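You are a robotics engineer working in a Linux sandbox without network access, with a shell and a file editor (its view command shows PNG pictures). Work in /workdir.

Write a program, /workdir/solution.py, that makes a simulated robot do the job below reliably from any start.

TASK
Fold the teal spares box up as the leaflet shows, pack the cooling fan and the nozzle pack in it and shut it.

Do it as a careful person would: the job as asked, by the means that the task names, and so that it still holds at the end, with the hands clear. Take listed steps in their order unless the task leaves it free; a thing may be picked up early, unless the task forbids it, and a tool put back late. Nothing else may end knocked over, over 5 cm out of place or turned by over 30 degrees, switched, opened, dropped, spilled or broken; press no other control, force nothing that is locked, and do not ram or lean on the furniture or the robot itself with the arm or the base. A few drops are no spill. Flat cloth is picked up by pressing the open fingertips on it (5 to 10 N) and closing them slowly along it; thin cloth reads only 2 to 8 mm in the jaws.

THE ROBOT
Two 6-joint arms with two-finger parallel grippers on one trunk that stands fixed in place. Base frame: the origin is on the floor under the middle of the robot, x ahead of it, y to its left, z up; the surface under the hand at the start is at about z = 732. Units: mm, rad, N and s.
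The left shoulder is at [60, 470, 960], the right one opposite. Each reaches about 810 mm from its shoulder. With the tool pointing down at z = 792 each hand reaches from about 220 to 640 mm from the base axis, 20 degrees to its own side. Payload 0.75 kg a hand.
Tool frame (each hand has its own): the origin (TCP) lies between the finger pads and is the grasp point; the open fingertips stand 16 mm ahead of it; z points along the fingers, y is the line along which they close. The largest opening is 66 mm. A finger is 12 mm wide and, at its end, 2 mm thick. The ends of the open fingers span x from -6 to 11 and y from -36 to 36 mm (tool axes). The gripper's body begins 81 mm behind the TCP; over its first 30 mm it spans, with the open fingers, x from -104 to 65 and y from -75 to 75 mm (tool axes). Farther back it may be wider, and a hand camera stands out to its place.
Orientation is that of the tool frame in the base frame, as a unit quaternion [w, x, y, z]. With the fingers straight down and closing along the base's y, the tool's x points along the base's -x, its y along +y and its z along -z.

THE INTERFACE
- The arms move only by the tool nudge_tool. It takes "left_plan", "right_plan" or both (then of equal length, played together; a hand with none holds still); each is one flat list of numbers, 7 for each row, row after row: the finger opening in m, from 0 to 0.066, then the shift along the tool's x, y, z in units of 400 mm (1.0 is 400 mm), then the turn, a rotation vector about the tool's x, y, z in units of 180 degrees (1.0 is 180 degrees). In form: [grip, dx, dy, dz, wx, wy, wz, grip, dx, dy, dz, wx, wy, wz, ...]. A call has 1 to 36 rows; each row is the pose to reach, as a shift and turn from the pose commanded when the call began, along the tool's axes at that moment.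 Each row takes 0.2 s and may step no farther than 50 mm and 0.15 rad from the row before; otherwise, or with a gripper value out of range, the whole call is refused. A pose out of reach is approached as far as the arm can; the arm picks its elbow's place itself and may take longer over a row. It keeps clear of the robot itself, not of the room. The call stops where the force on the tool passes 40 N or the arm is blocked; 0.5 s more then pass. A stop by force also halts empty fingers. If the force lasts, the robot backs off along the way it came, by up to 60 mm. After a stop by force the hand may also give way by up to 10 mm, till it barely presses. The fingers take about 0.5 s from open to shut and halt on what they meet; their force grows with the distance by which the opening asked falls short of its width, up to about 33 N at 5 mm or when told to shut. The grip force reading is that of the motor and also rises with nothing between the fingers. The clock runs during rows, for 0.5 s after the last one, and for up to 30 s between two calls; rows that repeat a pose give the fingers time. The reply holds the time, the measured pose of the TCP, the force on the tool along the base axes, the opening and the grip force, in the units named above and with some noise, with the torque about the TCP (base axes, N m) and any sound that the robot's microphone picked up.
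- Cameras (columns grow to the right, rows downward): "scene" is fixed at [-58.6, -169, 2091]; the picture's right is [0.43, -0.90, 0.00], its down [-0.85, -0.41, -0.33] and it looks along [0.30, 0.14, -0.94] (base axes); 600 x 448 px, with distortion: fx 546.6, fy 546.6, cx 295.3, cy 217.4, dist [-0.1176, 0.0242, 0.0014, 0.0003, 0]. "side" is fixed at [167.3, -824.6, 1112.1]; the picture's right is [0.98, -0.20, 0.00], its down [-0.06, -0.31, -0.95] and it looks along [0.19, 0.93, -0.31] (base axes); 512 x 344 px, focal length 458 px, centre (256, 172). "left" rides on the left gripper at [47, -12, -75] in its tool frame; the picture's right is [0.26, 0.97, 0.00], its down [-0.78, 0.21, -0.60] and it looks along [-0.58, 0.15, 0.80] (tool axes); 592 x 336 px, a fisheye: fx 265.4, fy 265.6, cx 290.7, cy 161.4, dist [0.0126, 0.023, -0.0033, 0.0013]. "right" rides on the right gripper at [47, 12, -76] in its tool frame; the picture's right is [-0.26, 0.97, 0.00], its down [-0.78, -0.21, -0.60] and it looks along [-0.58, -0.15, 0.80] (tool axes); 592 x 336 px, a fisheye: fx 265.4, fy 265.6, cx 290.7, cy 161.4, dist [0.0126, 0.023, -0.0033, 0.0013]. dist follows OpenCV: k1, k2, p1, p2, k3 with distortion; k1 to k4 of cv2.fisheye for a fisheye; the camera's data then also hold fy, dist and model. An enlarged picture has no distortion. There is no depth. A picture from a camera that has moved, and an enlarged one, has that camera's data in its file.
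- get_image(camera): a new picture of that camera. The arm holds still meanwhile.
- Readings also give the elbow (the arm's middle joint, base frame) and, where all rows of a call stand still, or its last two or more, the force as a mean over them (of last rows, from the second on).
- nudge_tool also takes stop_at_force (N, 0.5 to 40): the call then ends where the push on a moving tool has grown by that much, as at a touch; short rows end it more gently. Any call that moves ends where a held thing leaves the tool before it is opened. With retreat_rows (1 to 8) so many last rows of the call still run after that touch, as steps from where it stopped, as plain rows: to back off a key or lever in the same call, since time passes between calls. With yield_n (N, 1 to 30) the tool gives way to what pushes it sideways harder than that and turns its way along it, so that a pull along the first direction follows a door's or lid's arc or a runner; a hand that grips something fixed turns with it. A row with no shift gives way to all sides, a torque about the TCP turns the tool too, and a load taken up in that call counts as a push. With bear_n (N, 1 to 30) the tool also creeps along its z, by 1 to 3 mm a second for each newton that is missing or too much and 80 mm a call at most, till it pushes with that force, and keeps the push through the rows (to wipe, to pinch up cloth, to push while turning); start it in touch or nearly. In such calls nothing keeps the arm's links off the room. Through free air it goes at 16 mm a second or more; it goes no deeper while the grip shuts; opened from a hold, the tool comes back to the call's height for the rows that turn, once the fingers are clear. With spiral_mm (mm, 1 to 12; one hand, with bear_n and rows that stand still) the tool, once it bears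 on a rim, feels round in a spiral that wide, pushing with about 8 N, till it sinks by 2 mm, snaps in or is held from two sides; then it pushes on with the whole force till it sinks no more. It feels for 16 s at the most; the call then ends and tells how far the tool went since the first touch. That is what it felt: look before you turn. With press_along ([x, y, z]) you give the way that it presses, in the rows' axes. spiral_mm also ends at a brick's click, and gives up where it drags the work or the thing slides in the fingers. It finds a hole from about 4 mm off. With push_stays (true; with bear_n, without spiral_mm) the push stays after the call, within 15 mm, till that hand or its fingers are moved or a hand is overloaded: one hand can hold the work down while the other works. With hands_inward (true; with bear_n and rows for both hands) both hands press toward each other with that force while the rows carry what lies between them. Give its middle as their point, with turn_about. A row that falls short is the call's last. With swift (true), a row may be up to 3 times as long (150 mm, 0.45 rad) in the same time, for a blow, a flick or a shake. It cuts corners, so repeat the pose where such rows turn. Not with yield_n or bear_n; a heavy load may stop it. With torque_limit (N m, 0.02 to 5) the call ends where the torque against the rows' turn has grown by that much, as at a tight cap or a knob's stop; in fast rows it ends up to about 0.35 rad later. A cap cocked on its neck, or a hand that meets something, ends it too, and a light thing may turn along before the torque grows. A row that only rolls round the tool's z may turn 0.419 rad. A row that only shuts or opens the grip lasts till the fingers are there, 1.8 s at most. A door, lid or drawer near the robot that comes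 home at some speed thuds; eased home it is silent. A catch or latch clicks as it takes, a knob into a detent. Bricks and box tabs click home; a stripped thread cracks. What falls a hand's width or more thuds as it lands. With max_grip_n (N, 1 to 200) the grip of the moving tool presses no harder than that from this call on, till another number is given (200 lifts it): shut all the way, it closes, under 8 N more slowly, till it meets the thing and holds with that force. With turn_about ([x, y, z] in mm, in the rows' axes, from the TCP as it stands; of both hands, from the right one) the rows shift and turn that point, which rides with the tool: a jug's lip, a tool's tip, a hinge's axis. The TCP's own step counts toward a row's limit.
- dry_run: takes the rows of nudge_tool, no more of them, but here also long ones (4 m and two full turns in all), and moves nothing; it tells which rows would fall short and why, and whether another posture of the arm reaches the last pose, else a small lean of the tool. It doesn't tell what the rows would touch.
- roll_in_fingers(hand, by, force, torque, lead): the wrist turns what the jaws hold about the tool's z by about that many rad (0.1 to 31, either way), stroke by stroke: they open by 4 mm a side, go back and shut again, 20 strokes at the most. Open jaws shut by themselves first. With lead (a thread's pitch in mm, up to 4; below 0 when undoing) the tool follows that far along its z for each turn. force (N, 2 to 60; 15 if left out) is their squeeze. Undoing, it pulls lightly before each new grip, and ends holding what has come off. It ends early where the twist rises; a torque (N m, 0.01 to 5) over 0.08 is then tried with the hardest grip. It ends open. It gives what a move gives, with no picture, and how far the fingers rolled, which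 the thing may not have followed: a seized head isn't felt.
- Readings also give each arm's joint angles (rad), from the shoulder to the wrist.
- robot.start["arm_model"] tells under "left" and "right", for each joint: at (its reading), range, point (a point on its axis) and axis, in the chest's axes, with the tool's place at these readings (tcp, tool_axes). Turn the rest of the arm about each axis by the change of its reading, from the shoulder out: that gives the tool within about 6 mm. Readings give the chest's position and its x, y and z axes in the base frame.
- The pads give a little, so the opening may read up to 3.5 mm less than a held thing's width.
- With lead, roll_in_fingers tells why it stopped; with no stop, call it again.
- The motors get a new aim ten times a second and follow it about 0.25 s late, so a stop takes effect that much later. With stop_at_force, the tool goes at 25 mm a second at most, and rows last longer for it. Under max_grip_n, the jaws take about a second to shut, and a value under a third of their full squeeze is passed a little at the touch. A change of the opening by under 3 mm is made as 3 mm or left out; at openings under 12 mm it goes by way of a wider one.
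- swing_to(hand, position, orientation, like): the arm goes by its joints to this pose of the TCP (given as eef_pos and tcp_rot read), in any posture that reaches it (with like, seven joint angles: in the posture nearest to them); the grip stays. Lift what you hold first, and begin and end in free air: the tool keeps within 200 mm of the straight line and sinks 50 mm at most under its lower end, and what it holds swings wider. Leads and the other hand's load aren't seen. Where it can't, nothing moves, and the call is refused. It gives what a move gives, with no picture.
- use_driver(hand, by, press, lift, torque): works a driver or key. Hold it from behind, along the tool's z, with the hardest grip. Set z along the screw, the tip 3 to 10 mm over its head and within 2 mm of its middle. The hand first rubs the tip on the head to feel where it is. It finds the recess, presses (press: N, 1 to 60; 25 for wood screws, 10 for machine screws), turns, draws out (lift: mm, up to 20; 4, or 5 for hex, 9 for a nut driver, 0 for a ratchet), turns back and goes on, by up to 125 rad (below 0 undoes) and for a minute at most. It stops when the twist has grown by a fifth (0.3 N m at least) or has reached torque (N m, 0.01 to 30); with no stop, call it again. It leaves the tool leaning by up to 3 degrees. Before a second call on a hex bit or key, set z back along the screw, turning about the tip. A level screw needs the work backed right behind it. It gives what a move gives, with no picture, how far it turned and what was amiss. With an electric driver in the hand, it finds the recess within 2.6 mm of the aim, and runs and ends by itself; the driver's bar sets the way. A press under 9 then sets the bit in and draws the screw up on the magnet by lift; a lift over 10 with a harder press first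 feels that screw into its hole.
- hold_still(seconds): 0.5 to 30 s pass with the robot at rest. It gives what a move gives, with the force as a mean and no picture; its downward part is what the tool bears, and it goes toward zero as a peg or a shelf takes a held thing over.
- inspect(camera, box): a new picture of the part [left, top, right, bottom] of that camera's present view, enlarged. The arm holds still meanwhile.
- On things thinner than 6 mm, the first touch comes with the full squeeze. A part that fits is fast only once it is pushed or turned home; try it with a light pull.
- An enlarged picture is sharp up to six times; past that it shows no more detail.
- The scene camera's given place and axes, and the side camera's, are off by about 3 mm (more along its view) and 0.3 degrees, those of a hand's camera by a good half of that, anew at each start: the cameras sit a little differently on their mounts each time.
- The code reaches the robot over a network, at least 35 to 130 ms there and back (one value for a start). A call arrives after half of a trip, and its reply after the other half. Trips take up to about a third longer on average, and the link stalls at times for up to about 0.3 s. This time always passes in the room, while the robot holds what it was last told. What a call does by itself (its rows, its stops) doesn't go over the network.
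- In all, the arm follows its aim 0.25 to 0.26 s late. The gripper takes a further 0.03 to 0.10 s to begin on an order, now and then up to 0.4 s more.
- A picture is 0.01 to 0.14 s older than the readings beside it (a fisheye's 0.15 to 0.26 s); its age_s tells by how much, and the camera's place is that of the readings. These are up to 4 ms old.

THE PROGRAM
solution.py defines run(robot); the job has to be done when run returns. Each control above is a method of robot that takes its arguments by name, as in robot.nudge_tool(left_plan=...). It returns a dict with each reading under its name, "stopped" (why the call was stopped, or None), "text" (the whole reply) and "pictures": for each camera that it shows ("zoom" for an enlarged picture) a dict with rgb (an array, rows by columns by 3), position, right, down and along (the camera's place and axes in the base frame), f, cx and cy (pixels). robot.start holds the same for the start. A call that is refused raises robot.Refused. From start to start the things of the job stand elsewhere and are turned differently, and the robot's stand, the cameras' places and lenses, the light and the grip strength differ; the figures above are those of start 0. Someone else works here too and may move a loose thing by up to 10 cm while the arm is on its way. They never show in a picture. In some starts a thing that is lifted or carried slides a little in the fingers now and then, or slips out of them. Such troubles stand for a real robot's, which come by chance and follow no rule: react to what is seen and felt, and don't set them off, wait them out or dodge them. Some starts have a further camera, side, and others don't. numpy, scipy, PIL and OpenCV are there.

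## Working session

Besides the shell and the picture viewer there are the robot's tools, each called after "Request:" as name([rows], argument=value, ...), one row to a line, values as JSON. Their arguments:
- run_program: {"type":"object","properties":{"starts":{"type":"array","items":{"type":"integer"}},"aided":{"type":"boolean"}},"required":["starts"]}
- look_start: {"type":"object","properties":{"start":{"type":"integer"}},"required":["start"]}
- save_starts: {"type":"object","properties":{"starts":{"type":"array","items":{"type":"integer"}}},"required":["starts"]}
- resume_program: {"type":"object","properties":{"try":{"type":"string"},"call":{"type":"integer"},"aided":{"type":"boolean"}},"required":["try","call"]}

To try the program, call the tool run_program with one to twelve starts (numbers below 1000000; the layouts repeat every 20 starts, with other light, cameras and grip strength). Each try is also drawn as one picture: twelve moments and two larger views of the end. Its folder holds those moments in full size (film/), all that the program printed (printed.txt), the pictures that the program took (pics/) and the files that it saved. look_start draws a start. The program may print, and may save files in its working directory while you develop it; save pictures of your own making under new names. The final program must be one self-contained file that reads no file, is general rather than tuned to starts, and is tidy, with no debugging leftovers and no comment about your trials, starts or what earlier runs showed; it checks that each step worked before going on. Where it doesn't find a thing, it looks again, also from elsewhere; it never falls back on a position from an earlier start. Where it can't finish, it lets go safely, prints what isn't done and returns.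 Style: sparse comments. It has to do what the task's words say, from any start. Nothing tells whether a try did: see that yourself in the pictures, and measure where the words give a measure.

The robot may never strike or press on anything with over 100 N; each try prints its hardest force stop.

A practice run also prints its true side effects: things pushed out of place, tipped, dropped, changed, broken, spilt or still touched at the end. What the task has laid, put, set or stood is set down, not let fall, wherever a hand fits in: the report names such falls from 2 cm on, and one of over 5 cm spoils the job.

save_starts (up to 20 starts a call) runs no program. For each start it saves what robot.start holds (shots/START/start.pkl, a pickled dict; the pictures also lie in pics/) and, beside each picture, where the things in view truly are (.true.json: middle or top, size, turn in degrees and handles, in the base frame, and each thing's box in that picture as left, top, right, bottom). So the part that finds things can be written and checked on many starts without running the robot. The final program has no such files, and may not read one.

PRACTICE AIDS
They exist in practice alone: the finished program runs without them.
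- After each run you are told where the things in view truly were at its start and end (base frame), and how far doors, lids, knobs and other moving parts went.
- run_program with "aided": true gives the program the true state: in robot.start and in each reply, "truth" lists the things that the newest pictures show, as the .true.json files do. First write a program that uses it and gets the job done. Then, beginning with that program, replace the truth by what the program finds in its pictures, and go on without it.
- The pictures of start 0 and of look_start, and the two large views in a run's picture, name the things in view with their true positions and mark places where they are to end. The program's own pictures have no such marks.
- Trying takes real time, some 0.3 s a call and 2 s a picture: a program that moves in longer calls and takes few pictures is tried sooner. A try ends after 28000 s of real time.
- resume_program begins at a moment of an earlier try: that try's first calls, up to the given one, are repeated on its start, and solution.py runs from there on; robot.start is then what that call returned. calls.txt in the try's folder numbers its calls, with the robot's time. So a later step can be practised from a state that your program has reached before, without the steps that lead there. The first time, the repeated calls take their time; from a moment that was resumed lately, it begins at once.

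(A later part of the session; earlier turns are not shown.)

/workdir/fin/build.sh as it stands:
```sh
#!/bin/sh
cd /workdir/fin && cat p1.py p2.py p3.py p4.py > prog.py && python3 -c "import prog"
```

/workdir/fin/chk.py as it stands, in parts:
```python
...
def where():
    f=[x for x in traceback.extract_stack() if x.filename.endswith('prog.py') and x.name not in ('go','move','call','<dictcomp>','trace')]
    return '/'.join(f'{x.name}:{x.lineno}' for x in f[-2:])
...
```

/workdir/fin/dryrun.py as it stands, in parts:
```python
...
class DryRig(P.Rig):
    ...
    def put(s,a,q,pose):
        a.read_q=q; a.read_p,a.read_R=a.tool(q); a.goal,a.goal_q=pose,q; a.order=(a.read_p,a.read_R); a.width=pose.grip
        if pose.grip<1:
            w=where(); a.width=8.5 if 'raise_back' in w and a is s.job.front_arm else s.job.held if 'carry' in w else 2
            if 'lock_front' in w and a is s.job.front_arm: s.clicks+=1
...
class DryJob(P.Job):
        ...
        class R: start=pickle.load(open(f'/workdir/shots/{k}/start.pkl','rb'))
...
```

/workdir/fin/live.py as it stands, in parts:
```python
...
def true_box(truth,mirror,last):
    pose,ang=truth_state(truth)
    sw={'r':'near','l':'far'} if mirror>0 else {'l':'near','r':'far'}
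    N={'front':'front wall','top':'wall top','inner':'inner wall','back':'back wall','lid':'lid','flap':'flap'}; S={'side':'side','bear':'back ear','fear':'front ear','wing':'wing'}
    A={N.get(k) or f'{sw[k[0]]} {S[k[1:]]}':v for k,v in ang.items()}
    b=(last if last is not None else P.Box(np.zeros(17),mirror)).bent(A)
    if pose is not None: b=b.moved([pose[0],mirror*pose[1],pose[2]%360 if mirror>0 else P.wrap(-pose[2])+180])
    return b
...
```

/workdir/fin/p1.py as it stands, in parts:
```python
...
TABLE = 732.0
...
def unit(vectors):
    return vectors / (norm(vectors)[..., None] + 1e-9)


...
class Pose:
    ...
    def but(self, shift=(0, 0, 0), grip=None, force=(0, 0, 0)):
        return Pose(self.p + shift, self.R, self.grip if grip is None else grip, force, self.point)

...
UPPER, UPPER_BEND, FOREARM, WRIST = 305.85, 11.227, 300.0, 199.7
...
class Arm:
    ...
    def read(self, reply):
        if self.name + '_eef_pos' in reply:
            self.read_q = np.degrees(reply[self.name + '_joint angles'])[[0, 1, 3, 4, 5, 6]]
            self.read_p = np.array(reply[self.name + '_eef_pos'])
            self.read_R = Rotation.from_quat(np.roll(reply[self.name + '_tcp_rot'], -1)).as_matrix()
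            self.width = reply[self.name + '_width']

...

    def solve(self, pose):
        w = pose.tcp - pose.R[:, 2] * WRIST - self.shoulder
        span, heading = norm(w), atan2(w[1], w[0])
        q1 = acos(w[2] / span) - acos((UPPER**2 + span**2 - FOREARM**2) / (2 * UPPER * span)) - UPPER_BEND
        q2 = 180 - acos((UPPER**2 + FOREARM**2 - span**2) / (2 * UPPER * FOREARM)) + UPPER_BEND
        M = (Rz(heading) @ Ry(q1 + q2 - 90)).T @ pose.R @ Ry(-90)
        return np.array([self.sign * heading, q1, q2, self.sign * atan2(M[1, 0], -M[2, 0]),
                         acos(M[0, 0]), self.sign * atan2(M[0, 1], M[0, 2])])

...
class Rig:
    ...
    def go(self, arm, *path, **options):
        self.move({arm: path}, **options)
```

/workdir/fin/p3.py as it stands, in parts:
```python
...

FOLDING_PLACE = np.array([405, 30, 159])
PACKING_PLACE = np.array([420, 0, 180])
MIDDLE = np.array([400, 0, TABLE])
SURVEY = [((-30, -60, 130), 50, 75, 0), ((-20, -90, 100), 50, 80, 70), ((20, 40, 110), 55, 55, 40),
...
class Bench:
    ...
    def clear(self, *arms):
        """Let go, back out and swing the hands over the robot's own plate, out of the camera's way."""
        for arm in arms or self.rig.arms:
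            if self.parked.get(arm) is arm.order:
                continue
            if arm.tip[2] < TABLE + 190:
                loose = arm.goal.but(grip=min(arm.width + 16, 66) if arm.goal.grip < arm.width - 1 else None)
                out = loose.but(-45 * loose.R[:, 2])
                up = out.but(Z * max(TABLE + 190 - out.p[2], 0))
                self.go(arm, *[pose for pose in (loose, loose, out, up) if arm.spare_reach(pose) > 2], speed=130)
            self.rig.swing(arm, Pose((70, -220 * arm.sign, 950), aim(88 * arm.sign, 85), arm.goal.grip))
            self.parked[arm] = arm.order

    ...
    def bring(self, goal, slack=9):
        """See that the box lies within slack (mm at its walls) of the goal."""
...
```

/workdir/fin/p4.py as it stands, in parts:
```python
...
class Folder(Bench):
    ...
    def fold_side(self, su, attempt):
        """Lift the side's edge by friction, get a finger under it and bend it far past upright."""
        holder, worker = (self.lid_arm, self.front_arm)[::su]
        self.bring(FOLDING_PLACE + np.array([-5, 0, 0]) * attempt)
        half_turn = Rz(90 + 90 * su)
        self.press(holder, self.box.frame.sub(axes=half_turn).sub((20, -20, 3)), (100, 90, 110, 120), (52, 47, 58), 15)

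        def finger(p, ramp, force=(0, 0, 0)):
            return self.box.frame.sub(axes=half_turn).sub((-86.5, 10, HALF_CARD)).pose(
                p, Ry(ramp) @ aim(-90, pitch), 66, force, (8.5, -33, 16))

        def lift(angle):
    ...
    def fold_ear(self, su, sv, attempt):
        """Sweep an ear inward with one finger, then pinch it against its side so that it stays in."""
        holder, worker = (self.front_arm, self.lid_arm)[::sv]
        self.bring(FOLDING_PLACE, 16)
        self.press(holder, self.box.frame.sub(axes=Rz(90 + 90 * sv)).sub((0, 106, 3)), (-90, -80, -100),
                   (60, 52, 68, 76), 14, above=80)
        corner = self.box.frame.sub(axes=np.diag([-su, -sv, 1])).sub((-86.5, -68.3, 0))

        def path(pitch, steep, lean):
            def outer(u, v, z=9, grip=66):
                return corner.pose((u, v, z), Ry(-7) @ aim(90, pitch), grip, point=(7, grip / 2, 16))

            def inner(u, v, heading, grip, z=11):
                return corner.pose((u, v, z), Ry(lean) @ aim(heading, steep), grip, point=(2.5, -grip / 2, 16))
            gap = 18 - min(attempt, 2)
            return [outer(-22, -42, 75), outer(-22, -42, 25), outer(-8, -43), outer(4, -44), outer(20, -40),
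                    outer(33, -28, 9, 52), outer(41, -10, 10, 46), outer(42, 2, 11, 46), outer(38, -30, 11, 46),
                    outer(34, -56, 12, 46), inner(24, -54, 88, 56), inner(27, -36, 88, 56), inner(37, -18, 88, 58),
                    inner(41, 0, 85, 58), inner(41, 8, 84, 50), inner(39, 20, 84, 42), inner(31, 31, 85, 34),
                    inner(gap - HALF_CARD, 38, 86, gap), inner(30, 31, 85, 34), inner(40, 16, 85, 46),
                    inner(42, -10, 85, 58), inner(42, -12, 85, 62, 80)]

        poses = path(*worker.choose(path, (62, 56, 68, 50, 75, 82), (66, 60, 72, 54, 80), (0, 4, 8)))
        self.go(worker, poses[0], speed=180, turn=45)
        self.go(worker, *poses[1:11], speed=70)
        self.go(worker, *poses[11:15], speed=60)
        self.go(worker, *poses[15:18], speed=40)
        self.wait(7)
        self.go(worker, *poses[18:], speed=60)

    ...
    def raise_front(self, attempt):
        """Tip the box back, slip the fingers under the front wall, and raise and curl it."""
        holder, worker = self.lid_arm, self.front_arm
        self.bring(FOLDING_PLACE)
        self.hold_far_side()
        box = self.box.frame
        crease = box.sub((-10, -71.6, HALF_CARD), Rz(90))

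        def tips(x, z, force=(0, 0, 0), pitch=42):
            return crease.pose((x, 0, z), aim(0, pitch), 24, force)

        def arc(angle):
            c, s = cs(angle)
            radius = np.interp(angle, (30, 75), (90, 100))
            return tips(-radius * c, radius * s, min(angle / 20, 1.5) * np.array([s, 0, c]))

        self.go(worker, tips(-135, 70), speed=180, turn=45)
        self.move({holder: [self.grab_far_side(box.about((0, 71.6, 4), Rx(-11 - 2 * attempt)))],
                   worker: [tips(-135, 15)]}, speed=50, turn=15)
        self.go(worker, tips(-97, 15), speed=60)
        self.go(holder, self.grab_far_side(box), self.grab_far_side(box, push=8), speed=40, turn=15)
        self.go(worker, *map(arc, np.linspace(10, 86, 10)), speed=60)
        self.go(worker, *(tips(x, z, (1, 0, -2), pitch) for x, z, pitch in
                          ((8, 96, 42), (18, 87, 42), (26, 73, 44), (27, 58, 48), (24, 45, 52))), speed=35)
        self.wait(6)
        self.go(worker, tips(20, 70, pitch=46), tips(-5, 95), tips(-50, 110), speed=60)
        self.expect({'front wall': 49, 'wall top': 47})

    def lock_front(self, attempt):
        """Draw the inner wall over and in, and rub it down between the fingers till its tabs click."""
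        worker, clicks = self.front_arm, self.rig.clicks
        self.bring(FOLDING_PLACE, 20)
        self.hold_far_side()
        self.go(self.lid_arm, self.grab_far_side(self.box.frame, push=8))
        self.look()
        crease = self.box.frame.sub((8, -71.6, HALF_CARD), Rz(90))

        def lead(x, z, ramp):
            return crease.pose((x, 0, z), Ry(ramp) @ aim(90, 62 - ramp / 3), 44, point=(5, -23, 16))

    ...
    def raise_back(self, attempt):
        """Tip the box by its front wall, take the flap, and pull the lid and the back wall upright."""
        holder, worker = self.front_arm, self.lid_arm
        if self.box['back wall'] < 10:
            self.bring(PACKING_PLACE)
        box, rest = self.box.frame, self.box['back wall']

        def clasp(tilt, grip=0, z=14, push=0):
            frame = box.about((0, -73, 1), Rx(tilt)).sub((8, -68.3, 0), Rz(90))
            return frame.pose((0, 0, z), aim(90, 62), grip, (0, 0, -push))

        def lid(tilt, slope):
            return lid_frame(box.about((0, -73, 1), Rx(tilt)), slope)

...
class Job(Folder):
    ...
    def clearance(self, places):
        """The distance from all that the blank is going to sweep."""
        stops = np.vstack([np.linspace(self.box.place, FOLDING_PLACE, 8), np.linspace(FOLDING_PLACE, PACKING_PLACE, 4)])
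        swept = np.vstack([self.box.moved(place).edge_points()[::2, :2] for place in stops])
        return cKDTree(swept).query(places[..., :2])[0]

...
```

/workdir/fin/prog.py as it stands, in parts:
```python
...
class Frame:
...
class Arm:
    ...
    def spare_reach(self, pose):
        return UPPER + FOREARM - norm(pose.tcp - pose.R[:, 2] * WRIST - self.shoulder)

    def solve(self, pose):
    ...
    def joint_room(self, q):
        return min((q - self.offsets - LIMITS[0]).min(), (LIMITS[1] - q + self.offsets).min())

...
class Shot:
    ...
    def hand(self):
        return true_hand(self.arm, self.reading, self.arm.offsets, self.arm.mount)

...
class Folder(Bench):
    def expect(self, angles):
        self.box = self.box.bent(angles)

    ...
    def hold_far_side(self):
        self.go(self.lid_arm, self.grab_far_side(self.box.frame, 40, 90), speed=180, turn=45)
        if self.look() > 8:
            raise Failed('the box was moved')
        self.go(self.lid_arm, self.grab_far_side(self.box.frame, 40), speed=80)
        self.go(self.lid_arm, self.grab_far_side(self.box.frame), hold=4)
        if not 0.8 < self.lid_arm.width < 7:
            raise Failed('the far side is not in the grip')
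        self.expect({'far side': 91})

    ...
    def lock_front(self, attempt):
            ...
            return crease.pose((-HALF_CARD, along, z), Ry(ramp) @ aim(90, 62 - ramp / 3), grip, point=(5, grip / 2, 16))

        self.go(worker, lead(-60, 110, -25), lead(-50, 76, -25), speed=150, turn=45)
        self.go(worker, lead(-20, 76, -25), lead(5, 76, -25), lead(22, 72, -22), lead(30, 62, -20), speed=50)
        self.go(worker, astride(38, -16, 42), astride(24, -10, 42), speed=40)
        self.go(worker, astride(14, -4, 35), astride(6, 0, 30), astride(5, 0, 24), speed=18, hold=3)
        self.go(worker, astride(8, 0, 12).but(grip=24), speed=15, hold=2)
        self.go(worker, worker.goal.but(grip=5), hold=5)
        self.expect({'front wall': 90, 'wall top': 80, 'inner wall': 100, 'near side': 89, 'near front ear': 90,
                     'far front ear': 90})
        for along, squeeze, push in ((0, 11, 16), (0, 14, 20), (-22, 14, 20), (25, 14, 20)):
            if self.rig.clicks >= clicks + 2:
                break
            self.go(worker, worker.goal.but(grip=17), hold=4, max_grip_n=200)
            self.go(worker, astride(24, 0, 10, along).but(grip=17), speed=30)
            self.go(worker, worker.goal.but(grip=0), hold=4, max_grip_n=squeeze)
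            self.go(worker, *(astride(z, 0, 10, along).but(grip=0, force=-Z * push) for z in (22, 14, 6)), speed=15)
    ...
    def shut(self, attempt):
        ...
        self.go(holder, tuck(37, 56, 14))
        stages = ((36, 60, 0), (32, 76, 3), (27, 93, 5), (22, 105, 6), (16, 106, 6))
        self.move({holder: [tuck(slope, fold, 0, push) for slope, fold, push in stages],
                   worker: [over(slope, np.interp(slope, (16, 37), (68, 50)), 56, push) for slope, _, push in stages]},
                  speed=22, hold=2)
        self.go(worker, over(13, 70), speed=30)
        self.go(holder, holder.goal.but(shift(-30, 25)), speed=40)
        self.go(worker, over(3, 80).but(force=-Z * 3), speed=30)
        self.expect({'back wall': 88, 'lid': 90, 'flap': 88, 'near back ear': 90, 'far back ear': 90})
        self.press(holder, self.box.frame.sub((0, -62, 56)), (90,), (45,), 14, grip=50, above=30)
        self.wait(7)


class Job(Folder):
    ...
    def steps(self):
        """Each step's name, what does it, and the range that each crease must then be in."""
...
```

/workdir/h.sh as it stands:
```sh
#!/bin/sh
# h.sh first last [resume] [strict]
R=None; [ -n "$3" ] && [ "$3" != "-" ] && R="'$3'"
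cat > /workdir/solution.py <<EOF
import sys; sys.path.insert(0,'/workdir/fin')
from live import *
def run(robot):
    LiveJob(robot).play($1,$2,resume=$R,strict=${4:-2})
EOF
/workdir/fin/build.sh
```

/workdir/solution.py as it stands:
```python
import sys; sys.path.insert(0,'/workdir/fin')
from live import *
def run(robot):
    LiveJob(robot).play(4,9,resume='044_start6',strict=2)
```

```bash
cd /workdir; cat runs/046_start6/log.txt; cat fin/dryrun.py
```

```text
STEP 4 fold in the far front ear call 125 real 0
   126 press:831 [410.8  27.  157.4]   B* e[1,2,-2] f[1,4,0] w60
LOOK 127 fold_ear:929/press:832 [410.6  27.3 156.7] sup 0.90 moved 0.2 cpu 0.2 {} ERR [-0.2  0.3 -0.7] {}
   128 press:834 [410.6  26.5 157.4]   B* e[1,5,-2] f[-1,-5,12] w60
LOOK 129 fold_ear:929/press:835 [410.3  26.9 156.7] sup 0.91 moved 0.5 cpu 0.2 {} ERR [-0.2  0.4 -0.7] {}
   130 fold_ear:948 [410.5  26.3 157.4]   F* e[0,0,0] f[9,0,1] w66 B e[1,5,-2] f[-1,-4,12] w60
   130 fold_ear:949 [410.5  26.3 157.4]   F* e[0,0,0] f[9,0,1] w66 B e[1,5,-2] f[-1,-4,12] w60
FAILED the left hand cannot reach [554.  85. 765.]
   131 clear:714 [410.5  26.3 157.4]   F* e[0,0,0] f[6,-1,0] w66 B e[1,5,-2] f[-1,-5,12] w60
   133 clear:714 [410.6  26.4 157.4]   B* e[-1,1,0] f[0,0,-2] w60
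LOOK 135 carry_out:1320 [410.4  26.8 156.8] sup 0.92 moved 0.7 cpu 0.5 {'ffe': 0} ERR [-0.3  0.5 -0.6] {}
RETRY 4 1
   136 press:831 [410.6  26.4 157.4]   B* e[1,2,-1] f[1,5,1] w60
LOOK 137 fold_ear:929/press:832 [410.3  26.8 156.8] sup 0.90 moved 0.2 cpu 0.2 {} ERR [-0.3  0.4 -0.7] {}
   138 press:834 [411.1  27.  157.4]   B* e[2,4,-2] f[-2,-7,15] w60
LOOK 139 fold_ear:929/press:835 [410.8  27.5 156.8] sup 0.90 moved 1.0 cpu 0.2 {} ERR [-0.2  0.4 -0.6] {}
   140 fold_ear:948 [410.9  26.9 157.5]   F* e[0,-1,-1] f[10,-1,1] w66 B e[2,5,-2] f[-2,-8,13] w60
   140 fold_ear:949 [410.9  26.9 157.5]   F* e[0,-1,-1] f[10,-1,1] w66 B e[2,5,-2] f[-2,-8,13] w60
FAILED the left hand cannot reach [554.  86. 765.]
   141 clear:714 [410.9  26.8 157.5]   F* e[3,-2,-13] f[6,0,-1] w66 B e[2,5,-2] f[0,-7,14] w60
   143 clear:714 [410.9  26.9 157.5]   B* e[0,1,1] f[0,1,-3] w60
LOOK 145 carry_out:1320 [410.8  27.2 156.8] sup 0.92 moved 0.4 cpu 0.5 {'ffe': 0} ERR [-0.1  0.4 -0.7] {}
RETRY 4 2
GAVE UP strict
from chk import *
import json,glob
from boxm import truth_state
def start_truth(k):
    tr={}
    for f in glob.glob(f'/workdir/shots/{k}/pics/*.true.json'):
        d=json.load(open(f)); d=d if isinstance(d,list) else d.get('things',d)
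        for t in d: tr[t['name']]=t
    return tr
class DryRig(P.Rig):
    time=0; calls=0; do_check=True
    def put(s,a,q,pose):
        a.read_q=q; a.read_p,a.read_R=a.tool(q); a.goal,a.goal_q=pose,q; a.order=(a.read_p,a.read_R); a.width=pose.grip
        if pose.grip<1:
            w=where(); a.width=8.5 if 'raise_back' in w and a is s.job.front_arm else s.job.held if 'carry' in w else 2
            if 'lock_front' in w and a is s.job.front_arm: s.clicks+=1
    def swing(s,a,pose):
        q=a.solve(pose); tr=[(P.Pose(*a.tool(x),pose.grip,point=(0,0,0)),x) for x in np.linspace(a.goal_q,q,16)]
        if s.do_check and s.job.box is not None: check(s,{a:tr},s.job.box)
        s.put(a,q,pose); s.time+=2; s.calls+=1
    def move(s,paths,speed=100,turn=30,hold=1,**kw):
        tr={a:s.trace(a,p) for a,p in s.sample(paths,speed,turn,hold).items()}; s.rows(tr,0)
        if s.do_check: check(s,tr,s.job.box)
        for a,L in tr.items(): s.put(a,L[-1][1],L[-1][0])
        s.time+=len(L)*0.2+0.6; s.calls+=1
    def wait(s,t): s.time+=t
class DryJob(P.Job):
    looks=0
    def __init__(s,k):
        class R: start=pickle.load(open(f'/workdir/shots/{k}/start.pkl','rb'))
        P.Rig,old=DryRig,P.Rig; super().__init__(R); P.Rig=old; s.rig.job=s; s.tr=tr=start_truth(k); pose,_=truth_state(list(tr.values()))
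        m=-1 if abs(P.wrap(pose[2]))<90 else 1; s.b0=P.Box(np.r_[pose[0],m*pose[1],pose[2]%360 if m>0 else P.wrap(-pose[2])+180,np.zeros(14)],m)
        for t in s.things: t.place=np.array([*tr[t.name]['centre'][:2],732.]); t.heading=tr[t.name]['yaw']; t.find=lambda *a:True
    def prepare(s):
        s.clear(); s.box=s.b0; s.front_arm,s.lid_arm=s.rig.arms[::s.box.mirror]
        for a in s.rig.arms: s.survey(a)
    def overview(s,*a): s.looks+=1
    def look(s,*unknown):
        s.looks+=1
        E={'side':82,'ear':95,'wing':92,'flap':56}
        for n in unknown:
            if n.split()[-1] in E: s.expect({n:E[n.split()[-1]]})
            if n=='flap': s.expect({'back wall':32})
        return 0
    def drag(s,goal): super().drag(goal); s.box=s.box.moved(goal)
    def carry(s,thing,*a): s.held=39; print('carry',thing.name,thing.place,a[0]); super().carry(thing,*a)
    def set_aside(s,thing): s.carry(thing,np.array([580,-300*s.box.mirror,732.]),(0,),(85,75,65,55),25)
class FakeShot:
    def __init__(s,*a): pass
    def view(s): pass
if __name__=='__main__':
    P.Shot=FakeShot
    for k in map(int,sys.argv[1:]):
        j=DryJob(k); print('== start',k,j.b0.place); j.do(); print('time',j.rig.time,'calls',j.rig.calls,'looks',j.looks)
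```

```bash
cd /workdir/fin; cat > reachmap.py <<'E'
from dryrun import *
import itertools,multiprocessing as mp
class R2(DryRig):
    do_check=False
    def move(s,paths,speed=100,turn=30,hold=1,**kw):
        for a,p in paths.items():
            for pose in p:
                q=a.solve(pose); hand=P.Frame(pose.tcp,pose.R).at(np.vstack(P.HAND_PARTS))
                for k,v in dict(reach=a.spare_reach(pose)/2-6,q5=q[4]-14,lim=a.joint_room(q)-4,plate=np.maximum(hand[:,0]-178,hand[:,2]-833).min()/2-9).items():
                    if v<s.least[0]: s.least=(v,k+' '+a.name[0]+' '+where().split(':')[-1])
            s.put(a,q,pose)
import dryrun
dryrun.DryRig=R2; P.Shot=FakeShot
ANG=[{},{},{'far side':82},{'near side':82},{'far front ear':95},{'near front ear':95},{'far back ear':95},{'near back ear':95},{'front wall':49,'wall top':47},{'front wall':90,'wall top':90,'inner wall':90},{'back wall':42},{'near wing':92},{'far wing':92},{'flap':56,'back wall':32},{},{},{}]
def one(a):
    k,pl=a; j=DryJob(12); j.bring=lambda *a:None; j.box=P.Box(np.r_[pl,np.zeros(14)],1)
    for A in ANG[:k]: j.expect(A)
    j.rig.least=(5,''); j.steps()[k][1](0); return j.rig.least
if __name__=='__main__':
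    xs=[380,400,420,440]; ys=[-30,0,30,60,90]; hs=[150,160,170,180,190]
    with mp.Pool(2) as pool:
        for k in map(int,sys.argv[1:]):
            G=list(itertools.product(xs,ys,hs)); r=pool.map(one,[(k,g) for g in G]); V=np.array([v for v,_ in r]).reshape(len(xs),len(ys),len(hs))
            print('STEP',k,DryJob(12).steps()[k][0],' rows y',ys,' blocks x',xs,' cols h',hs)
            K=np.array([w[0] if w else ' ' for _,w in r]).reshape(V.shape); A=np.array([w.split()[1] if w else ' ' for _,w in r]).reshape(V.shape)
            for iy,y in enumerate(ys): print(f'{y:4d} '+' | '.join(''.join(f'{V[ix,iy,ih]:4.0f}{K[ix,iy,ih] if V[ix,iy,ih]<0 else " "}' for ih in range(len(hs))) for ix in range(len(xs))),flush=True)
E
time python3 reachmap.py 2 3 4 5 6 7 8 9 10 11 12 13 16
```

```text
STEP 2 fold up the far side  rows y [-30, 0, 30, 60, 90]  blocks x [380, 400, 420, 440]  cols h [150, 160, 170, 180, 190]
 -30    4    5    5    3   -9l |    5    5    5   -2l -17l |    5    5    3   -9l -19r |    5    5   -1l -17l -28r
   0    5    5    5   -1l -17l |    5    5    4   -8l -19r |    5    5   -0l -17l -27r |    5    5   -6l -18l -35r
  30    5    5    4   -8l -19r |    5    5   -0l -17l -27r |    5    3   -6l -18l -35r |    5    1  -17l -26r -43r
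  60    5    5   -1l -18r -29r |    5    2   -6l -18l -36r |    5    1  -17l -26r -44r |   -1q  -4l -18l -34r -52r
  90    5    1   -8l -20r -38r |    5   -0l -17r -27r -46r |   -0q  -5l -18l -35r -53r |    1  -15l -24r -43r -61r
STEP 3 fold up the near side  rows y [-30, 0, 30, 60, 90]  blocks x [380, 400, 420, 440]  cols h [150, 160, 170, 180, 190]
 -30    5    1   -9p -14p -16p |    5    5    1   -5p -10p |    5    5    5    2    0  |    5    5    5    5    5 
   0    5    1   -9p -14p -16p |    5    5    1   -5p -10p |    5    5    5    2    1  |    5    5    5    5    5 
  30    5    1   -9p -14p -16p |    5    5   -1p  -5p -10p |    5    5    4    2    1  |    5    5    5    5    5 
  60    5   -1p  -9p -14p -16p |    5    5   -1p  -5p -10p |    5    5    5    2    1  |    5    5    5    5    0 
  90    5   -1p  -9l -14p -16p |    5    5   -3q  -7l -11q |    5    5    3    2   -2l |    5    5    5    1   -7l
STEP 4 fold in the far front ear  rows y [-30, 0, 30, 60, 90]  blocks x [380, 400, 420, 440]  cols h [150, 160, 170, 180, 190]
 -30  -17r   1    5    5    5  |  -24r  -7l   5    5    5  |  -33r -16r   1    5    5  |  -41r -19r  -4l   4    5 
   0  -13l   5    5    5    5  |  -17r  -0l   5    5    5  |  -25r  -8l   5    5    5  |  -34r -16l   2    5    5 
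  30   -4l   5    5    5    5  |  -13l   4    5    5    5  |  -18r  -2l   5    5    5  |  -27r -13l   5    5    5 
  60    3    5    5    5    5  |   -5l   5    5    5    5  |  -13r   3    5    5    5  |  -21r  -4l   5    5    5 
  90    5    5    5    5    5  |    3    5    5    5    5  |   -7l   5    5    5    5  |  -15l   1    5    5    5 
STEP 5 fold in the near front ear  rows y [-30, 0, 30, 60, 90]  blocks x [380, 400, 420, 440]  cols h [150, 160, 170, 180, 190]
 -30    5    5    5    5   -0p |    5    5    5    5    5  |    5    5    5    5    5  |    5    5    5    5    5 
   0    5    5    5    5   -0p |    5    5    5    5    5  |    5    5    5    5    5  |    5    5    5    5    5 
  30    5    5    5    5   -0p |    5    5    5    5    5  |    5    5    5    5    5  |    5    5    5    5    5 
  60    5    5    5    5   -0p |    5    5    5    5    5  |    5    5    5    5    5  |    5    5    5    5    5 
  90    5    5    5    5   -0p |    5    5    5    5    5  |    5    5    5    5    5  |    5    5    5    5    5 
STEP 6 fold in the far back ear  rows y [-30, 0, 30, 60, 90]  blocks x [380, 400, 420, 440]  cols h [150, 160, 170, 180, 190]
 -30    5    5    5    5    5  |    5    5    5    5    5  |    5    5    5    5    5  |    5    5    5    5    5 
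   0    5    5    5    5    5  |    5    5    5    5    5  |    5    5    5    5    5  |    5    5    5    5    2 
  30    5    5    5    5    5  |    5    5    5    5    5  |    5    5    5    5    1  |    5    5    5    4   -4l
  60    5    5    5    5    4  |    5    5    5    5   -0l |    5    5    5    3   -6l |    5    5    5   -1l -16r
  90    5    5    5    5   -2l |    5    5    5    2   -9l |    5    5    5   -3l -15l |    5    5    1  -10l -18r
STEP 7 fold in the near back ear  rows y [-30, 0, 30, 60, 90]  blocks x [380, 400, 420, 440]  cols h [150, 160, 170, 180, 190]
 -30   -8p  -3p  -0p   5    5  |   -3p   2    5    5    5  |    5    5    5    5    5  |    5    5    5    5    5 
   0   -8p  -3p  -0p   5    5  |   -3p   2    5    5    5  |    5    5    5    5    5  |    5    5    5    5    5 
  30   -8p  -3p  -0p   5    5  |   -3p   2    5    5    5  |    5    5    5    5    5  |    5    5    5    5    5 
  60   -8p  -3p  -0p   5    5  |   -3p   2    5    5    5  |    5    5    5    5    5  |    5    5    5    5    5 
  90   -8p  -3p  -0p   5    5  |   -3p   2    5    5    5  |    3    5    5    5    5  |    5    5    5    5    5 
STEP 8 raise the front wall  rows y [-30, 0, 30, 60, 90]  blocks x [380, 400, 420, 440]  cols h [150, 160, 170, 180, 190]
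 -30   -4q   5    5    5    5  |   -2q   5    5    5    5  |   -5l   5    5    5    5  |  -16l   5    5    5    1 
   0   -5q   4    5    5    5  |   -3q   5    5    5    5  |   -2l   5    5    5   -0l |   -9l   5    5    3   -9l
  30   -5q   4    5    5    4  |   -3q   5    5    5   -2l |   -0q   5    5    2  -14l |   -6l   5    5   -5l -14r
  60   -4q   5    5    5   -5l |   -1q   5    5   -0l -14l |    2    5    3   -8l -17r |   -4l   5   -2l -14l -24r
  90   -1q   5    5   -4l -14l |    2    5    1  -14l -20r |    3    3   -6l -15r -27r |   -2l  -2l -14l -22r -34rmultiprocessing.pool.RemoteTraceback: 
"""
Traceback (most recent call last):
  File "/workdir/fin/reachmap.py", line 18, in one
    j.rig.least=(5,''); j.steps()[k][1](0); return j.rig.least
                        ~~~~~~~~~~~~~~~^^^
  File "/workdir/fin/prog.py", line 1030, in lock_front
    self.clear(self.lid_arm)
    ~~~~~~~~~~^^^^^^^^^^^^^^
  File "/workdir/fin/prog.py", line 714, in clear
    self.go(arm, *[pose for pose in (loose, loose, out, up) if arm.spare_reach(pose) > 2], speed=130)
    ~~~~~~~^^^^^^^^^^^^^^^^^^^^^^^^^^^^^^^^^^^^^^^^^^^^^^^^^^^^^^^^^^^^^^^^^^^^^^^^^^^^^^^^^^^^^^^^^^
  File "/workdir/fin/prog.py", line 358, in go
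    self.move({arm: path}, **options)
    ~~~~~~~~~^^^^^^^^^^^^^^^^^^^^^^^^
  File "/workdir/fin/reachmap.py", line 11, in move
    s.put(a,q,pose)
            ^
UnboundLocalError: cannot access local variable 'q' where it is not associated with a value
"""

The above exception was the direct cause of the following exception:

Traceback (most recent call last):
  File "/workdir/fin/reachmap.py", line 23, in <module>
    G=list(itertools.product(xs,ys,hs)); r=pool.map(one,[(k,g) for g in G]); V=np.array([v for v,_ in r]).reshape(len(xs),len(ys),len(hs))
                                           ~~~~~~~~^^^^^^^^^^^^^^^^^^^^^^^^
UnboundLocalError: cannot access local variable 'q' where it is not associated with a value

real	1m48.838s
user	3m27.588s
sys	0m0.998s
```

```bash
cd /workdir/fin; python3 - <<'E'
p='p3.py'; s=open(p).read()
s=s.replace("""                up = out.but(Z * max(TABLE + 190 - out.p[2], 0))
                self.go(arm, *[pose for pose in (loose, loose, out, up) if arm.spare_reach(pose) > 2], speed=130)
""","""                up = out.but(Z * max(TABLE + 190 - out.p[2], 0))
                self.go(arm, *map(arm.in_reach, (loose, loose, out, up)), speed=130)
""")
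open(p,'w').write(s)
p='p1.py'; s=open(p).read()
s=s.replace("""    def solve(self, pose):
""","""    def in_reach(self, pose):
        """The pose, drawn toward the shoulder if it lies beyond full stretch."""
        return pose.but(unit(self.shoulder - pose.tcp + pose.R[:, 2] * WRIST) * max(3 - self.spare_reach(pose), 0))

    def solve(self, pose):
""")
open(p,'w').write(s)
E
./build.sh; time python3 reachmap.py 9 10 11 12 13 16; cat t1.py
```

```text
from dryrun import *
import time,cv2
from PIL import Image
ims=[]
for k in range(20):
    j=DryJob(k); b0=j.b0
    view=P.View(j.scene,j.correction,[s for a in j.rig.arms for s in a.solids()])
    t=time.time(); box=P.search(view,P.Box(np.r_[450,50,np.zeros(15)],1),280,range(0,360,3)); t1=time.time()-t
    x,y,h=box.place
    if abs(P.wrap(h))<90: box=P.Box(np.r_[x,-y,P.wrap(-h)+180,box.state[3:]],-1)
    t=time.time(); b,slip,sup=P.fit(view,box,np.r_[box.state,np.zeros(6)],np.r_[50,50,20,np.zeros(14),P.CAMERA_SPREAD],(6,3,3)); t2=time.time()-t
    places,top=P.table_top(view,b); j.table=P.ConvexHull(np.r_[places[top],b.edge_points()[:,:2]]).equations
    o=[]; t=time.time()
    pl,rgb=view.from_above((170,-620),(820,680),2.5); im=np.nan_to_num(rgb).astype(np.uint8); im[top]=im[top]*0.6+(0,0,100); im[~j.on_table(places)]//=2
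    for th in P.Job(type('R',(),{'start':pickle.load(open(f'/workdir/shots/{k}/start.pkl','rb'))})).things:
        pl,rgb=view.from_above((170,-620),(820,680),2.5,10); sc,hd=P.stands_out(th.feature(rgb),th.size,2.5); sc[~j.on_table(pl)]=-1
        true=np.array(j.tr[th.name]['centre'][:2]); near=norm(pl-true)<25; b_=np.unravel_index(np.where(near,sc,-2).argmax(),sc.shape); f_=np.unravel_index(np.where(near,-2,sc).argmax(),sc.shape)
        per=90 if th.size[0]==40 else 180
        o+=[f'{sc[b_]:.2f}',pl[b_]-true,round((hd[b_]-j.tr[th.name]['yaw']+per/2)%per-per/2),f'false {sc[f_]:.2f}',pl[f_],'|']
        cv2.circle(im,(int(f_[1]),int(f_[0])),8,(255,0,0))
    print(k,box.place-b0.place,b.place-b0.place,f'{sup:.2f} t {t1:.1f} {t2:.1f} {time.time()-t:.1f}',*o)
    ims.append(cv2.resize(np.ascontiguousarray(im.transpose(1,0,2)[::-1,::-1]),None,fx=.6,fy=.6))
Image.fromarray(np.vstack([np.hstack(ims[i:i+5]) for i in range(0,20,5)])).save('/workdir/v/a.png')  File "<stdin>", line 10
    ""","""    def in_reach(self, pose):
        ^^^^^^^^^^^^^^^^^^^^^^^^^^^^^^^^
SyntaxError: invalid syntax. Perhaps you forgot a comma?
multiprocessing.pool.RemoteTraceback: 
"""
Traceback (most recent call last):
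  File "/workdir/fin/reachmap.py", line 18, in one
    j.rig.least=(5,''); j.steps()[k][1](0); return j.rig.least
                        ~~~~~~~~~~~~~~~^^^
  File "/workdir/fin/prog.py", line 1030, in lock_front
    self.clear(self.lid_arm)
    ~~~~~~~~~~^^^^^^^^^^^^^^
  File "/workdir/fin/prog.py", line 714, in clear
    self.go(arm, *[pose for pose in (loose, loose, out, up) if arm.spare_reach(pose) > 2], speed=130)
    ~~~~~~~^^^^^^^^^^^^^^^^^^^^^^^^^^^^^^^^^^^^^^^^^^^^^^^^^^^^^^^^^^^^^^^^^^^^^^^^^^^^^^^^^^^^^^^^^^
  File "/workdir/fin/prog.py", line 358, in go
    self.move({arm: path}, **options)
    ~~~~~~~~~^^^^^^^^^^^^^^^^^^^^^^^^
  File "/workdir/fin/reachmap.py", line 11, in move
    s.put(a,q,pose)
            ^
UnboundLocalError: cannot access local variable 'q' where it is not associated with a value
"""

The above exception was the direct cause of the following exception:

Traceback (most recent call last):
  File "/workdir/fin/reachmap.py", line 23, in <module>
    G=list(itertools.product(xs,ys,hs)); r=pool.map(one,[(k,g) for g in G]); V=np.array([v for v,_ in r]).reshape(len(xs),len(ys),len(hs))
                                           ~~~~~~~~^^^^^^^^^^^^^^^^^^^^^^^^
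UnboundLocalError: cannot access local variable 'q' where it is not associated with a value

real	0m1.551s
user	0m2.318s
sys	0m0.167s
```

```bash
cd /workdir/fin; cat > ed.py <<'E'
def sub(path,*pairs):
    s=open('/workdir/fin/'+path).read()
    for a,b in zip(pairs[::2],pairs[1::2]):
        assert s.count(a)==1,(s.count(a),a)
        s=s.replace(a,b)
    open('/workdir/fin/'+path,'w').write(s)
E
python3 - <<'E'
from ed import sub
sub('p3.py','''                self.go(arm, *[pose for pose in (loose, loose, out, up) if arm.spare_reach(pose) > 2], speed=130)
''','''                self.go(arm, *map(arm.in_reach, (loose, loose, out, up)), speed=130)
''')
sub('p1.py','''    def solve(self, pose):
''','''    def in_reach(self, pose):
        """The pose, drawn toward the shoulder if it lies beyond full stretch."""
        return pose.but(unit(self.shoulder - pose.tcp + pose.R[:, 2] * WRIST) * max(3 - self.spare_reach(pose), 0))

    def solve(self, pose):
''')
E
./build.sh; sed -i "s/            for pose in p:/            for pose in (p if 'clear' not in where() else []):/; s/            s.put(a,q,pose)/            s.put(a,a.solve(p[-1]),p[-1])/" reachmap.py; time python3 reachmap.py 9 10 11 12 13 16; python3 t1.py >/dev/null
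```

```text
STEP 9 lock the inner wall  rows y [-30, 0, 30, 60, 90]  blocks x [380, 400, 420, 440]  cols h [150, 160, 170, 180, 190]
 -30    5    5    1   -5q  -3q |    5    5    4   -3q  -3q |   -2r   3    5   -1q  -2q |   -9l  -3r   1    1   -1q
   0    5    5    1   -7q  -6q |    5    5    3   -5q  -6q |    5    5    5   -3q  -5q |    2    5    5   -1q  -9l
  30    2    3   -0q  -7q  -9q |    3    4    2   -5q  -9q |    4    5    4   -3q -14l |    5    5    5   -5l -14r
  60   -1q  -0q  -2q  -7q -12q |   -0q   1   -0q  -5q -14l |    1    3    2   -8l -17r |    2    5   -2l -14l -24r
  90   -4q  -3q  -4q  -7q -14l |   -4q  -2q  -2q -14l -20r |   -3q  -0q  -6l -15r -27r |   -1q  -2l -14l -22r -34r
STEP 10 raise the back wall  rows y [-30, 0, 30, 60, 90]  blocks x [380, 400, 420, 440]  cols h [150, 160, 170, 180, 190]
 -30   -6p  -9q  -8q   0    5  |   -1p  -7q  -8q  -0q   5  |    3   -4q  -7q  -1q   5  |    5   -2q  -5q  -1q   5 
   0   -6p -10q -10q  -2q   5  |   -2q  -8q -11q  -3q   5  |    0   -6q -11q  -4q   4  |    2   -3q  -9q  -4q  -3r
  30   -7q -11q -10q  -3q   5  |   -5q  -9q -12q  -4q  -1r |   -3q  -7q -14q  -6q  -7r |   -2r  -4q -12q  -9r -13r
  60   -9q -12q  -8q  -8l  -6r |   -8q -10q -10q  -8r -12r |   -8r  -9r -11r -14r -18r |  -14r -15r -17r -20r -24r
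  90  -11q -12q -12r -15r -18r |  -15r -16r -18r -20r -24r |  -20r -21r -23r -26r -29r |  -25r -26r -29r -31r -35r
STEP 11 fold the near wing  rows y [-30, 0, 30, 60, 90]  blocks x [380, 400, 420, 440]  cols h [150, 160, 170, 180, 190]
 -30  -11q -12q  -7p   5    5  |  -10q -11q  -2p   5    5  |  -11q -10q   4    5    5  |  -11q  -9l   5    5    5 
   0   -9q -13q  -7p   5    5  |   -9q -14q  -2p   5    5  |   -8q -12q   1    5    5  |   -9q -10q   3    5    5 
  30   -8p -11q  -7p   5    5  |   -8p -12q  -3q   5    5  |   -8p -12q  -1q   5    5  |   -8p -10q   1    5    5 
  60  -11q  -9q  -7q   5    5  |   -8p -11q  -5q   5    5  |   -8p -13q  -3q   5    5  |   -8p -12q  -2q   5    5 
  90  -13q  -8q  -8l   3    5  |  -11q -10q  -7q   5    5  |   -8p -12q  -6q   5    5  |   -8p -12q  -5q   5    5 
STEP 12 fold the far wing  rows y [-30, 0, 30, 60, 90]  blocks x [380, 400, 420, 440]  cols h [150, 160, 170, 180, 190]
 -30    1    5    5    5    5  |    3    5    5    5    5  |    5    5    5    5   -4l |    4    5    5    5  -14r
   0   -1q   5    5    5    5  |    1    5    5    5    2  |    3    5    5    5  -11l |    5    5    5    5  -17r
  30   -6q   5    5    5    5  |   -2q   5    5    5   -3l |    1    5    5    5  -12r |    3    5    5    5  -21r
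  60  -11q   5    5    5    1  |   -7q   5    5    5  -11l |   -4q   5    5    5  -17r |   -1q   5    5    4  -27r
  90  -13q   5    5    5   -6l |  -11q   5    5    5  -14r |   -8q   5    5    5  -23r |   -5q   5    5   -0l -32r
STEP 13 fold the flap  rows y [-30, 0, 30, 60, 90]  blocks x [380, 400, 420, 440]  cols h [150, 160, 170, 180, 190]
 -30    5    5    5    5    5  |    5    5    5    5    5  |    5    5    5    5    5  |    4    5    5    5    5 
   0    1    5    5    5    5  |    4    5    5    5    5  |    5    5    5    5    5  |    5    5    5    5    5 
  30   -6q   5    5    5    5  |   -2q   5    5    5    5  |    1    5    5    5    5  |    3    5    5    5    2 
  60  -11q   5    5    5    5  |   -7q   5    5    5    3  |   -4q   3    4    1   -3r |   -2l  -1l  -2r  -5r  -9r
  90  -13q   1    2    0   -3r |  -11q  -3l  -2r  -5r  -9r |  -10l -11l -10l -11r -15r |  -15l -13l -14r -17r -21r
STEP 16 shut the lid  rows y [-30, 0, 30, 60, 90]  blocks x [380, 400, 420, 440]  cols h [150, 160, 170, 180, 190]
 -30  -27p  -6p   5    5    5  |  -22p   0    5    5    5  |  -14p   5    5    5    5  |   -5p   5    5    5    5 
   0  -27p  -6p   5    5    5  |  -22p   0    5    5    5  |  -14p   3    5    5    5  |   -5p   5    5    5    5 
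  30  -27p  -6p   5    5    5  |  -22p   0    5    5    5  |  -14p   2    5    5    5  |   -6q   4    5    5    5 
  60  -27p  -6p   5    5    5  |  -22p  -1q   5    5    5  |  -14p   1    5    5    4  |   -8q   3    5    3   -2r
  90  -27p  -6p   5    5    5  |  -22p  -1q   5    4   -1r |  -14p   0    2   -2r  -9l |   -9q  -1r  -4r  -9l -14r
real	0m9.155s
user	0m15.901s
sys	0m0.772s
```

View /workdir/v/a.png

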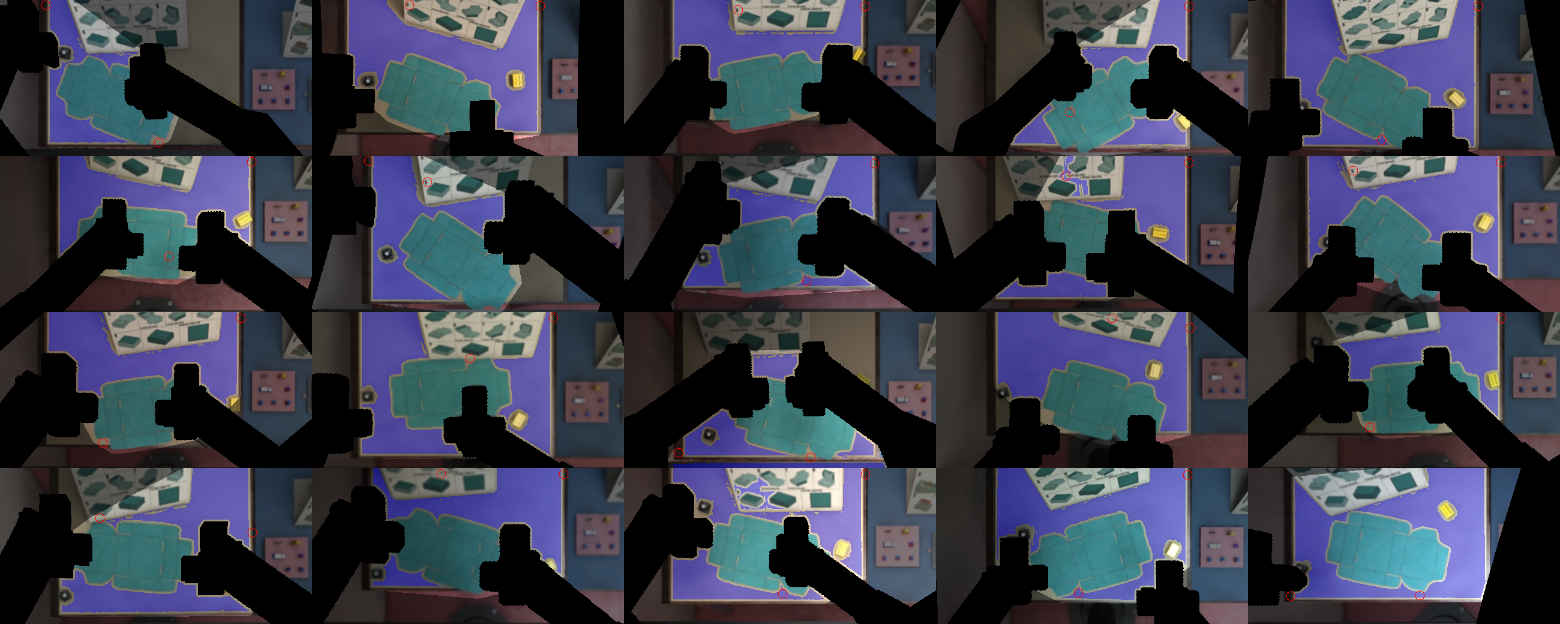

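```bash
cd /workdir/fin; python3 - <<'E'
from ed import sub
sub('p3.py','''FOLDING_PLACE = np.array([405, 30, 159])
PACKING_PLACE = np.array([420, 0, 180])
''','''# Where the box lies best (x, y, heading) for folding its sides, its front and its lid.
FOR_SIDES, FOR_FRONT, FOR_LID = STOPS = np.array([(408, 22, 160), (412, 22, 169), (410, -5, 184)])
''')
sub('p4.py','self.bring(FOLDING_PLACE + np.array([-5, 0, 0]) * attempt)','self.bring(FOR_SIDES - 6 * attempt * X)',
'self.bring(FOLDING_PLACE, 16)','self.bring(FOR_FRONT, 12)','self.bring(FOLDING_PLACE)','self.bring(FOR_FRONT, 12)','self.bring(FOLDING_PLACE, 20)','self.bring(FOR_FRONT, 16)',
'self.bring(PACKING_PLACE)','self.bring(FOR_LID)',
'stops = np.vstack([np.linspace(self.box.place, FOLDING_PLACE, 8), np.linspace(FOLDING_PLACE, PACKING_PLACE, 4)])','stops = np.linspace([self.box.place, *STOPS[:-1]], STOPS, 6).reshape(-1, 3)')
E
cd ..; ./h.sh 4 9 044_start6 2
```

```text
(no output)
```

Request:
resume_program(try="044_start6", call=125, aided=true)

```text
start 6: the program ran to its end; ended at 610 s after 168 calls; force stops 0; side effects: none; picture: runs/047_start6/film.png
truly, at the start (base frame, mm): teal spares box middle [407.0, 112.0, 733.0], turned 146.0 degrees; cooling fan middle [409.0, 360.0, 742.0], turned 99.0 degrees; teal spares box inside top [406.0, 110.0, 735.0], turned 146.0 degrees; nozzle pack middle [479.0, -149.0, 741.0], turned -84.0 degrees; teal spares box left lid wing middle [383.0, -107.0, 733.0], turned to 0.0 degrees (shut 90.0, open 0.0); teal spares box lid middle [300.0, -47.0, 733.0], turned to -0.0 degrees (shut 90.0, open 0.0); teal spares box back wall middle [352.0, 30.0, 733.0], turned to -0.0 degrees (shut 90.0, open 0.0); teal spares box left back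 ear middle [446.0, -32.0, 733.0], turned to 0.0 degrees (shut 90.0, open 0.0); teal spares box lid flap middle [251.0, -121.0, 733.0], turned to 0.0 degrees (shut 90.0, open 0.0); teal spares box right lid wing middle [214.0, 7.0, 733.0], turned to 0.0 degrees (shut 90.0, open 0.0); teal spares box right back ear middle [258.0, 94.0, 733.0], turned to 0.0 degrees (shut 90.0, open 0.0); teal spares box left side middle [501.0, 48.0, 733.0], turned to -0.0 degrees (shut 90.0, open 0.0); teal spares box right front ear middle [367.0, 256.0, 733.0], turned to -0.0 degrees (shut 90.0, open 0.0); teal spares box inner wall middle [495.0, 242.0, 733.0], turned to -0.0 degrees (shut 90.0, open 0.0); teal spares box wall top middle [478.0, 218.0, 733.0], turned to -0.0 degrees (shut 90.0, open 0.0); teal spares box front wall middle [461.0, 193.0, 733.0], turned to -0.0 degrees (shut 90.0, open 0.0)
truly, at the end (base frame, mm): teal spares box middle [410.0, 20.0, 734.0], turned 167.0 degrees; cooling fan middle [409.0, 360.0, 742.0], turned 99.0 degrees; teal spares box inside top [409.0, 19.0, 735.0], turned 167.0 degrees; nozzle pack middle [558.0, -302.0, 741.0], turned -179.0 degrees; teal spares box right lid wing middle [266.0, -145.0, 734.0], turned to 0.2 degrees (shut 90.0, open 0.0); teal spares box lid flap middle [345.0, -252.0, 734.0], turned to 0.0 degrees (shut 90.0, open 0.0); teal spares box right side middle [325.0, 41.0, 760.0], turned to 89.1 degrees (shut 90.0, open 0.0); teal spares box lid middle [366.0, -166.0, 733.0], turned to 0.1 degrees (shut 90.0, open 0.0); teal spares box right front ear middle [370.0, 100.0, 760.0], turned to 89.6 degrees (shut 90.0, open 0.0); teal spares box right back ear middle [338.0, -30.0, 761.0], turned to 94.6 degrees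 (shut 90.0, open 0.0); teal spares box back wall middle [387.0, -75.0, 734.0], turned to -0.1 degrees (shut 90.0, open 0.0); teal spares box wall top middle [426.0, 87.0, 787.0], turned to 88.7 degrees (shut 90.0, open 0.0); teal spares box front wall middle [426.0, 90.0, 760.0], turned to 89.5 degrees (shut 90.0, open 0.0); teal spares box inner wall middle [425.0, 83.0, 761.0], turned to 90.6 degrees (shut 90.0, open 0.0); stepper driver middle [390.0, -455.0, 752.0], turned -90.0 degrees
truly, parts that move: teal spares box left lid wing turns from 90 (shut) to 0 (open) degrees: 0 at the start, 0 to 0.3 on the way, 0.3 at the end; teal spares box lid turns from 90 (shut) to 0 (open) degrees: -0 at the start, -0.4 to 1.8 on the way, 0.1 at the end; teal spares box back wall turns from 90 (shut) to 0 (open) degrees: -0 at the start, -0.9 to 9 on the way, -0.1 at the end; teal spares box left back ear turns from 90 (shut) to 0 (open) degrees: 0 at the start, -0.6 to 162.7 on the way, 95.9 at the end; teal spares box lid flap turns from 90 (shut) to 0 (open) degrees: 0 at the start, 0 to 0.1 on the way, 0 at the end; teal spares box right lid wing turns from 90 (shut) to 0 (open) degrees: 0 at the start, 0 to 0.2 on the way, 0.2 at the end; teal spares box right back ear turns from 90 (shut) to 0 (open) degrees: 0 at the start, -0.5 to 160.9 on the way, 94.6 at the end; teal spares box left side turns from 90 (shut) to 0 (open) degrees: -0 at the start, -0 to 92 on the way, 91.4 at the end
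Could not lock the inner wall: the tabs did not click.
done up to 9 real 396
```

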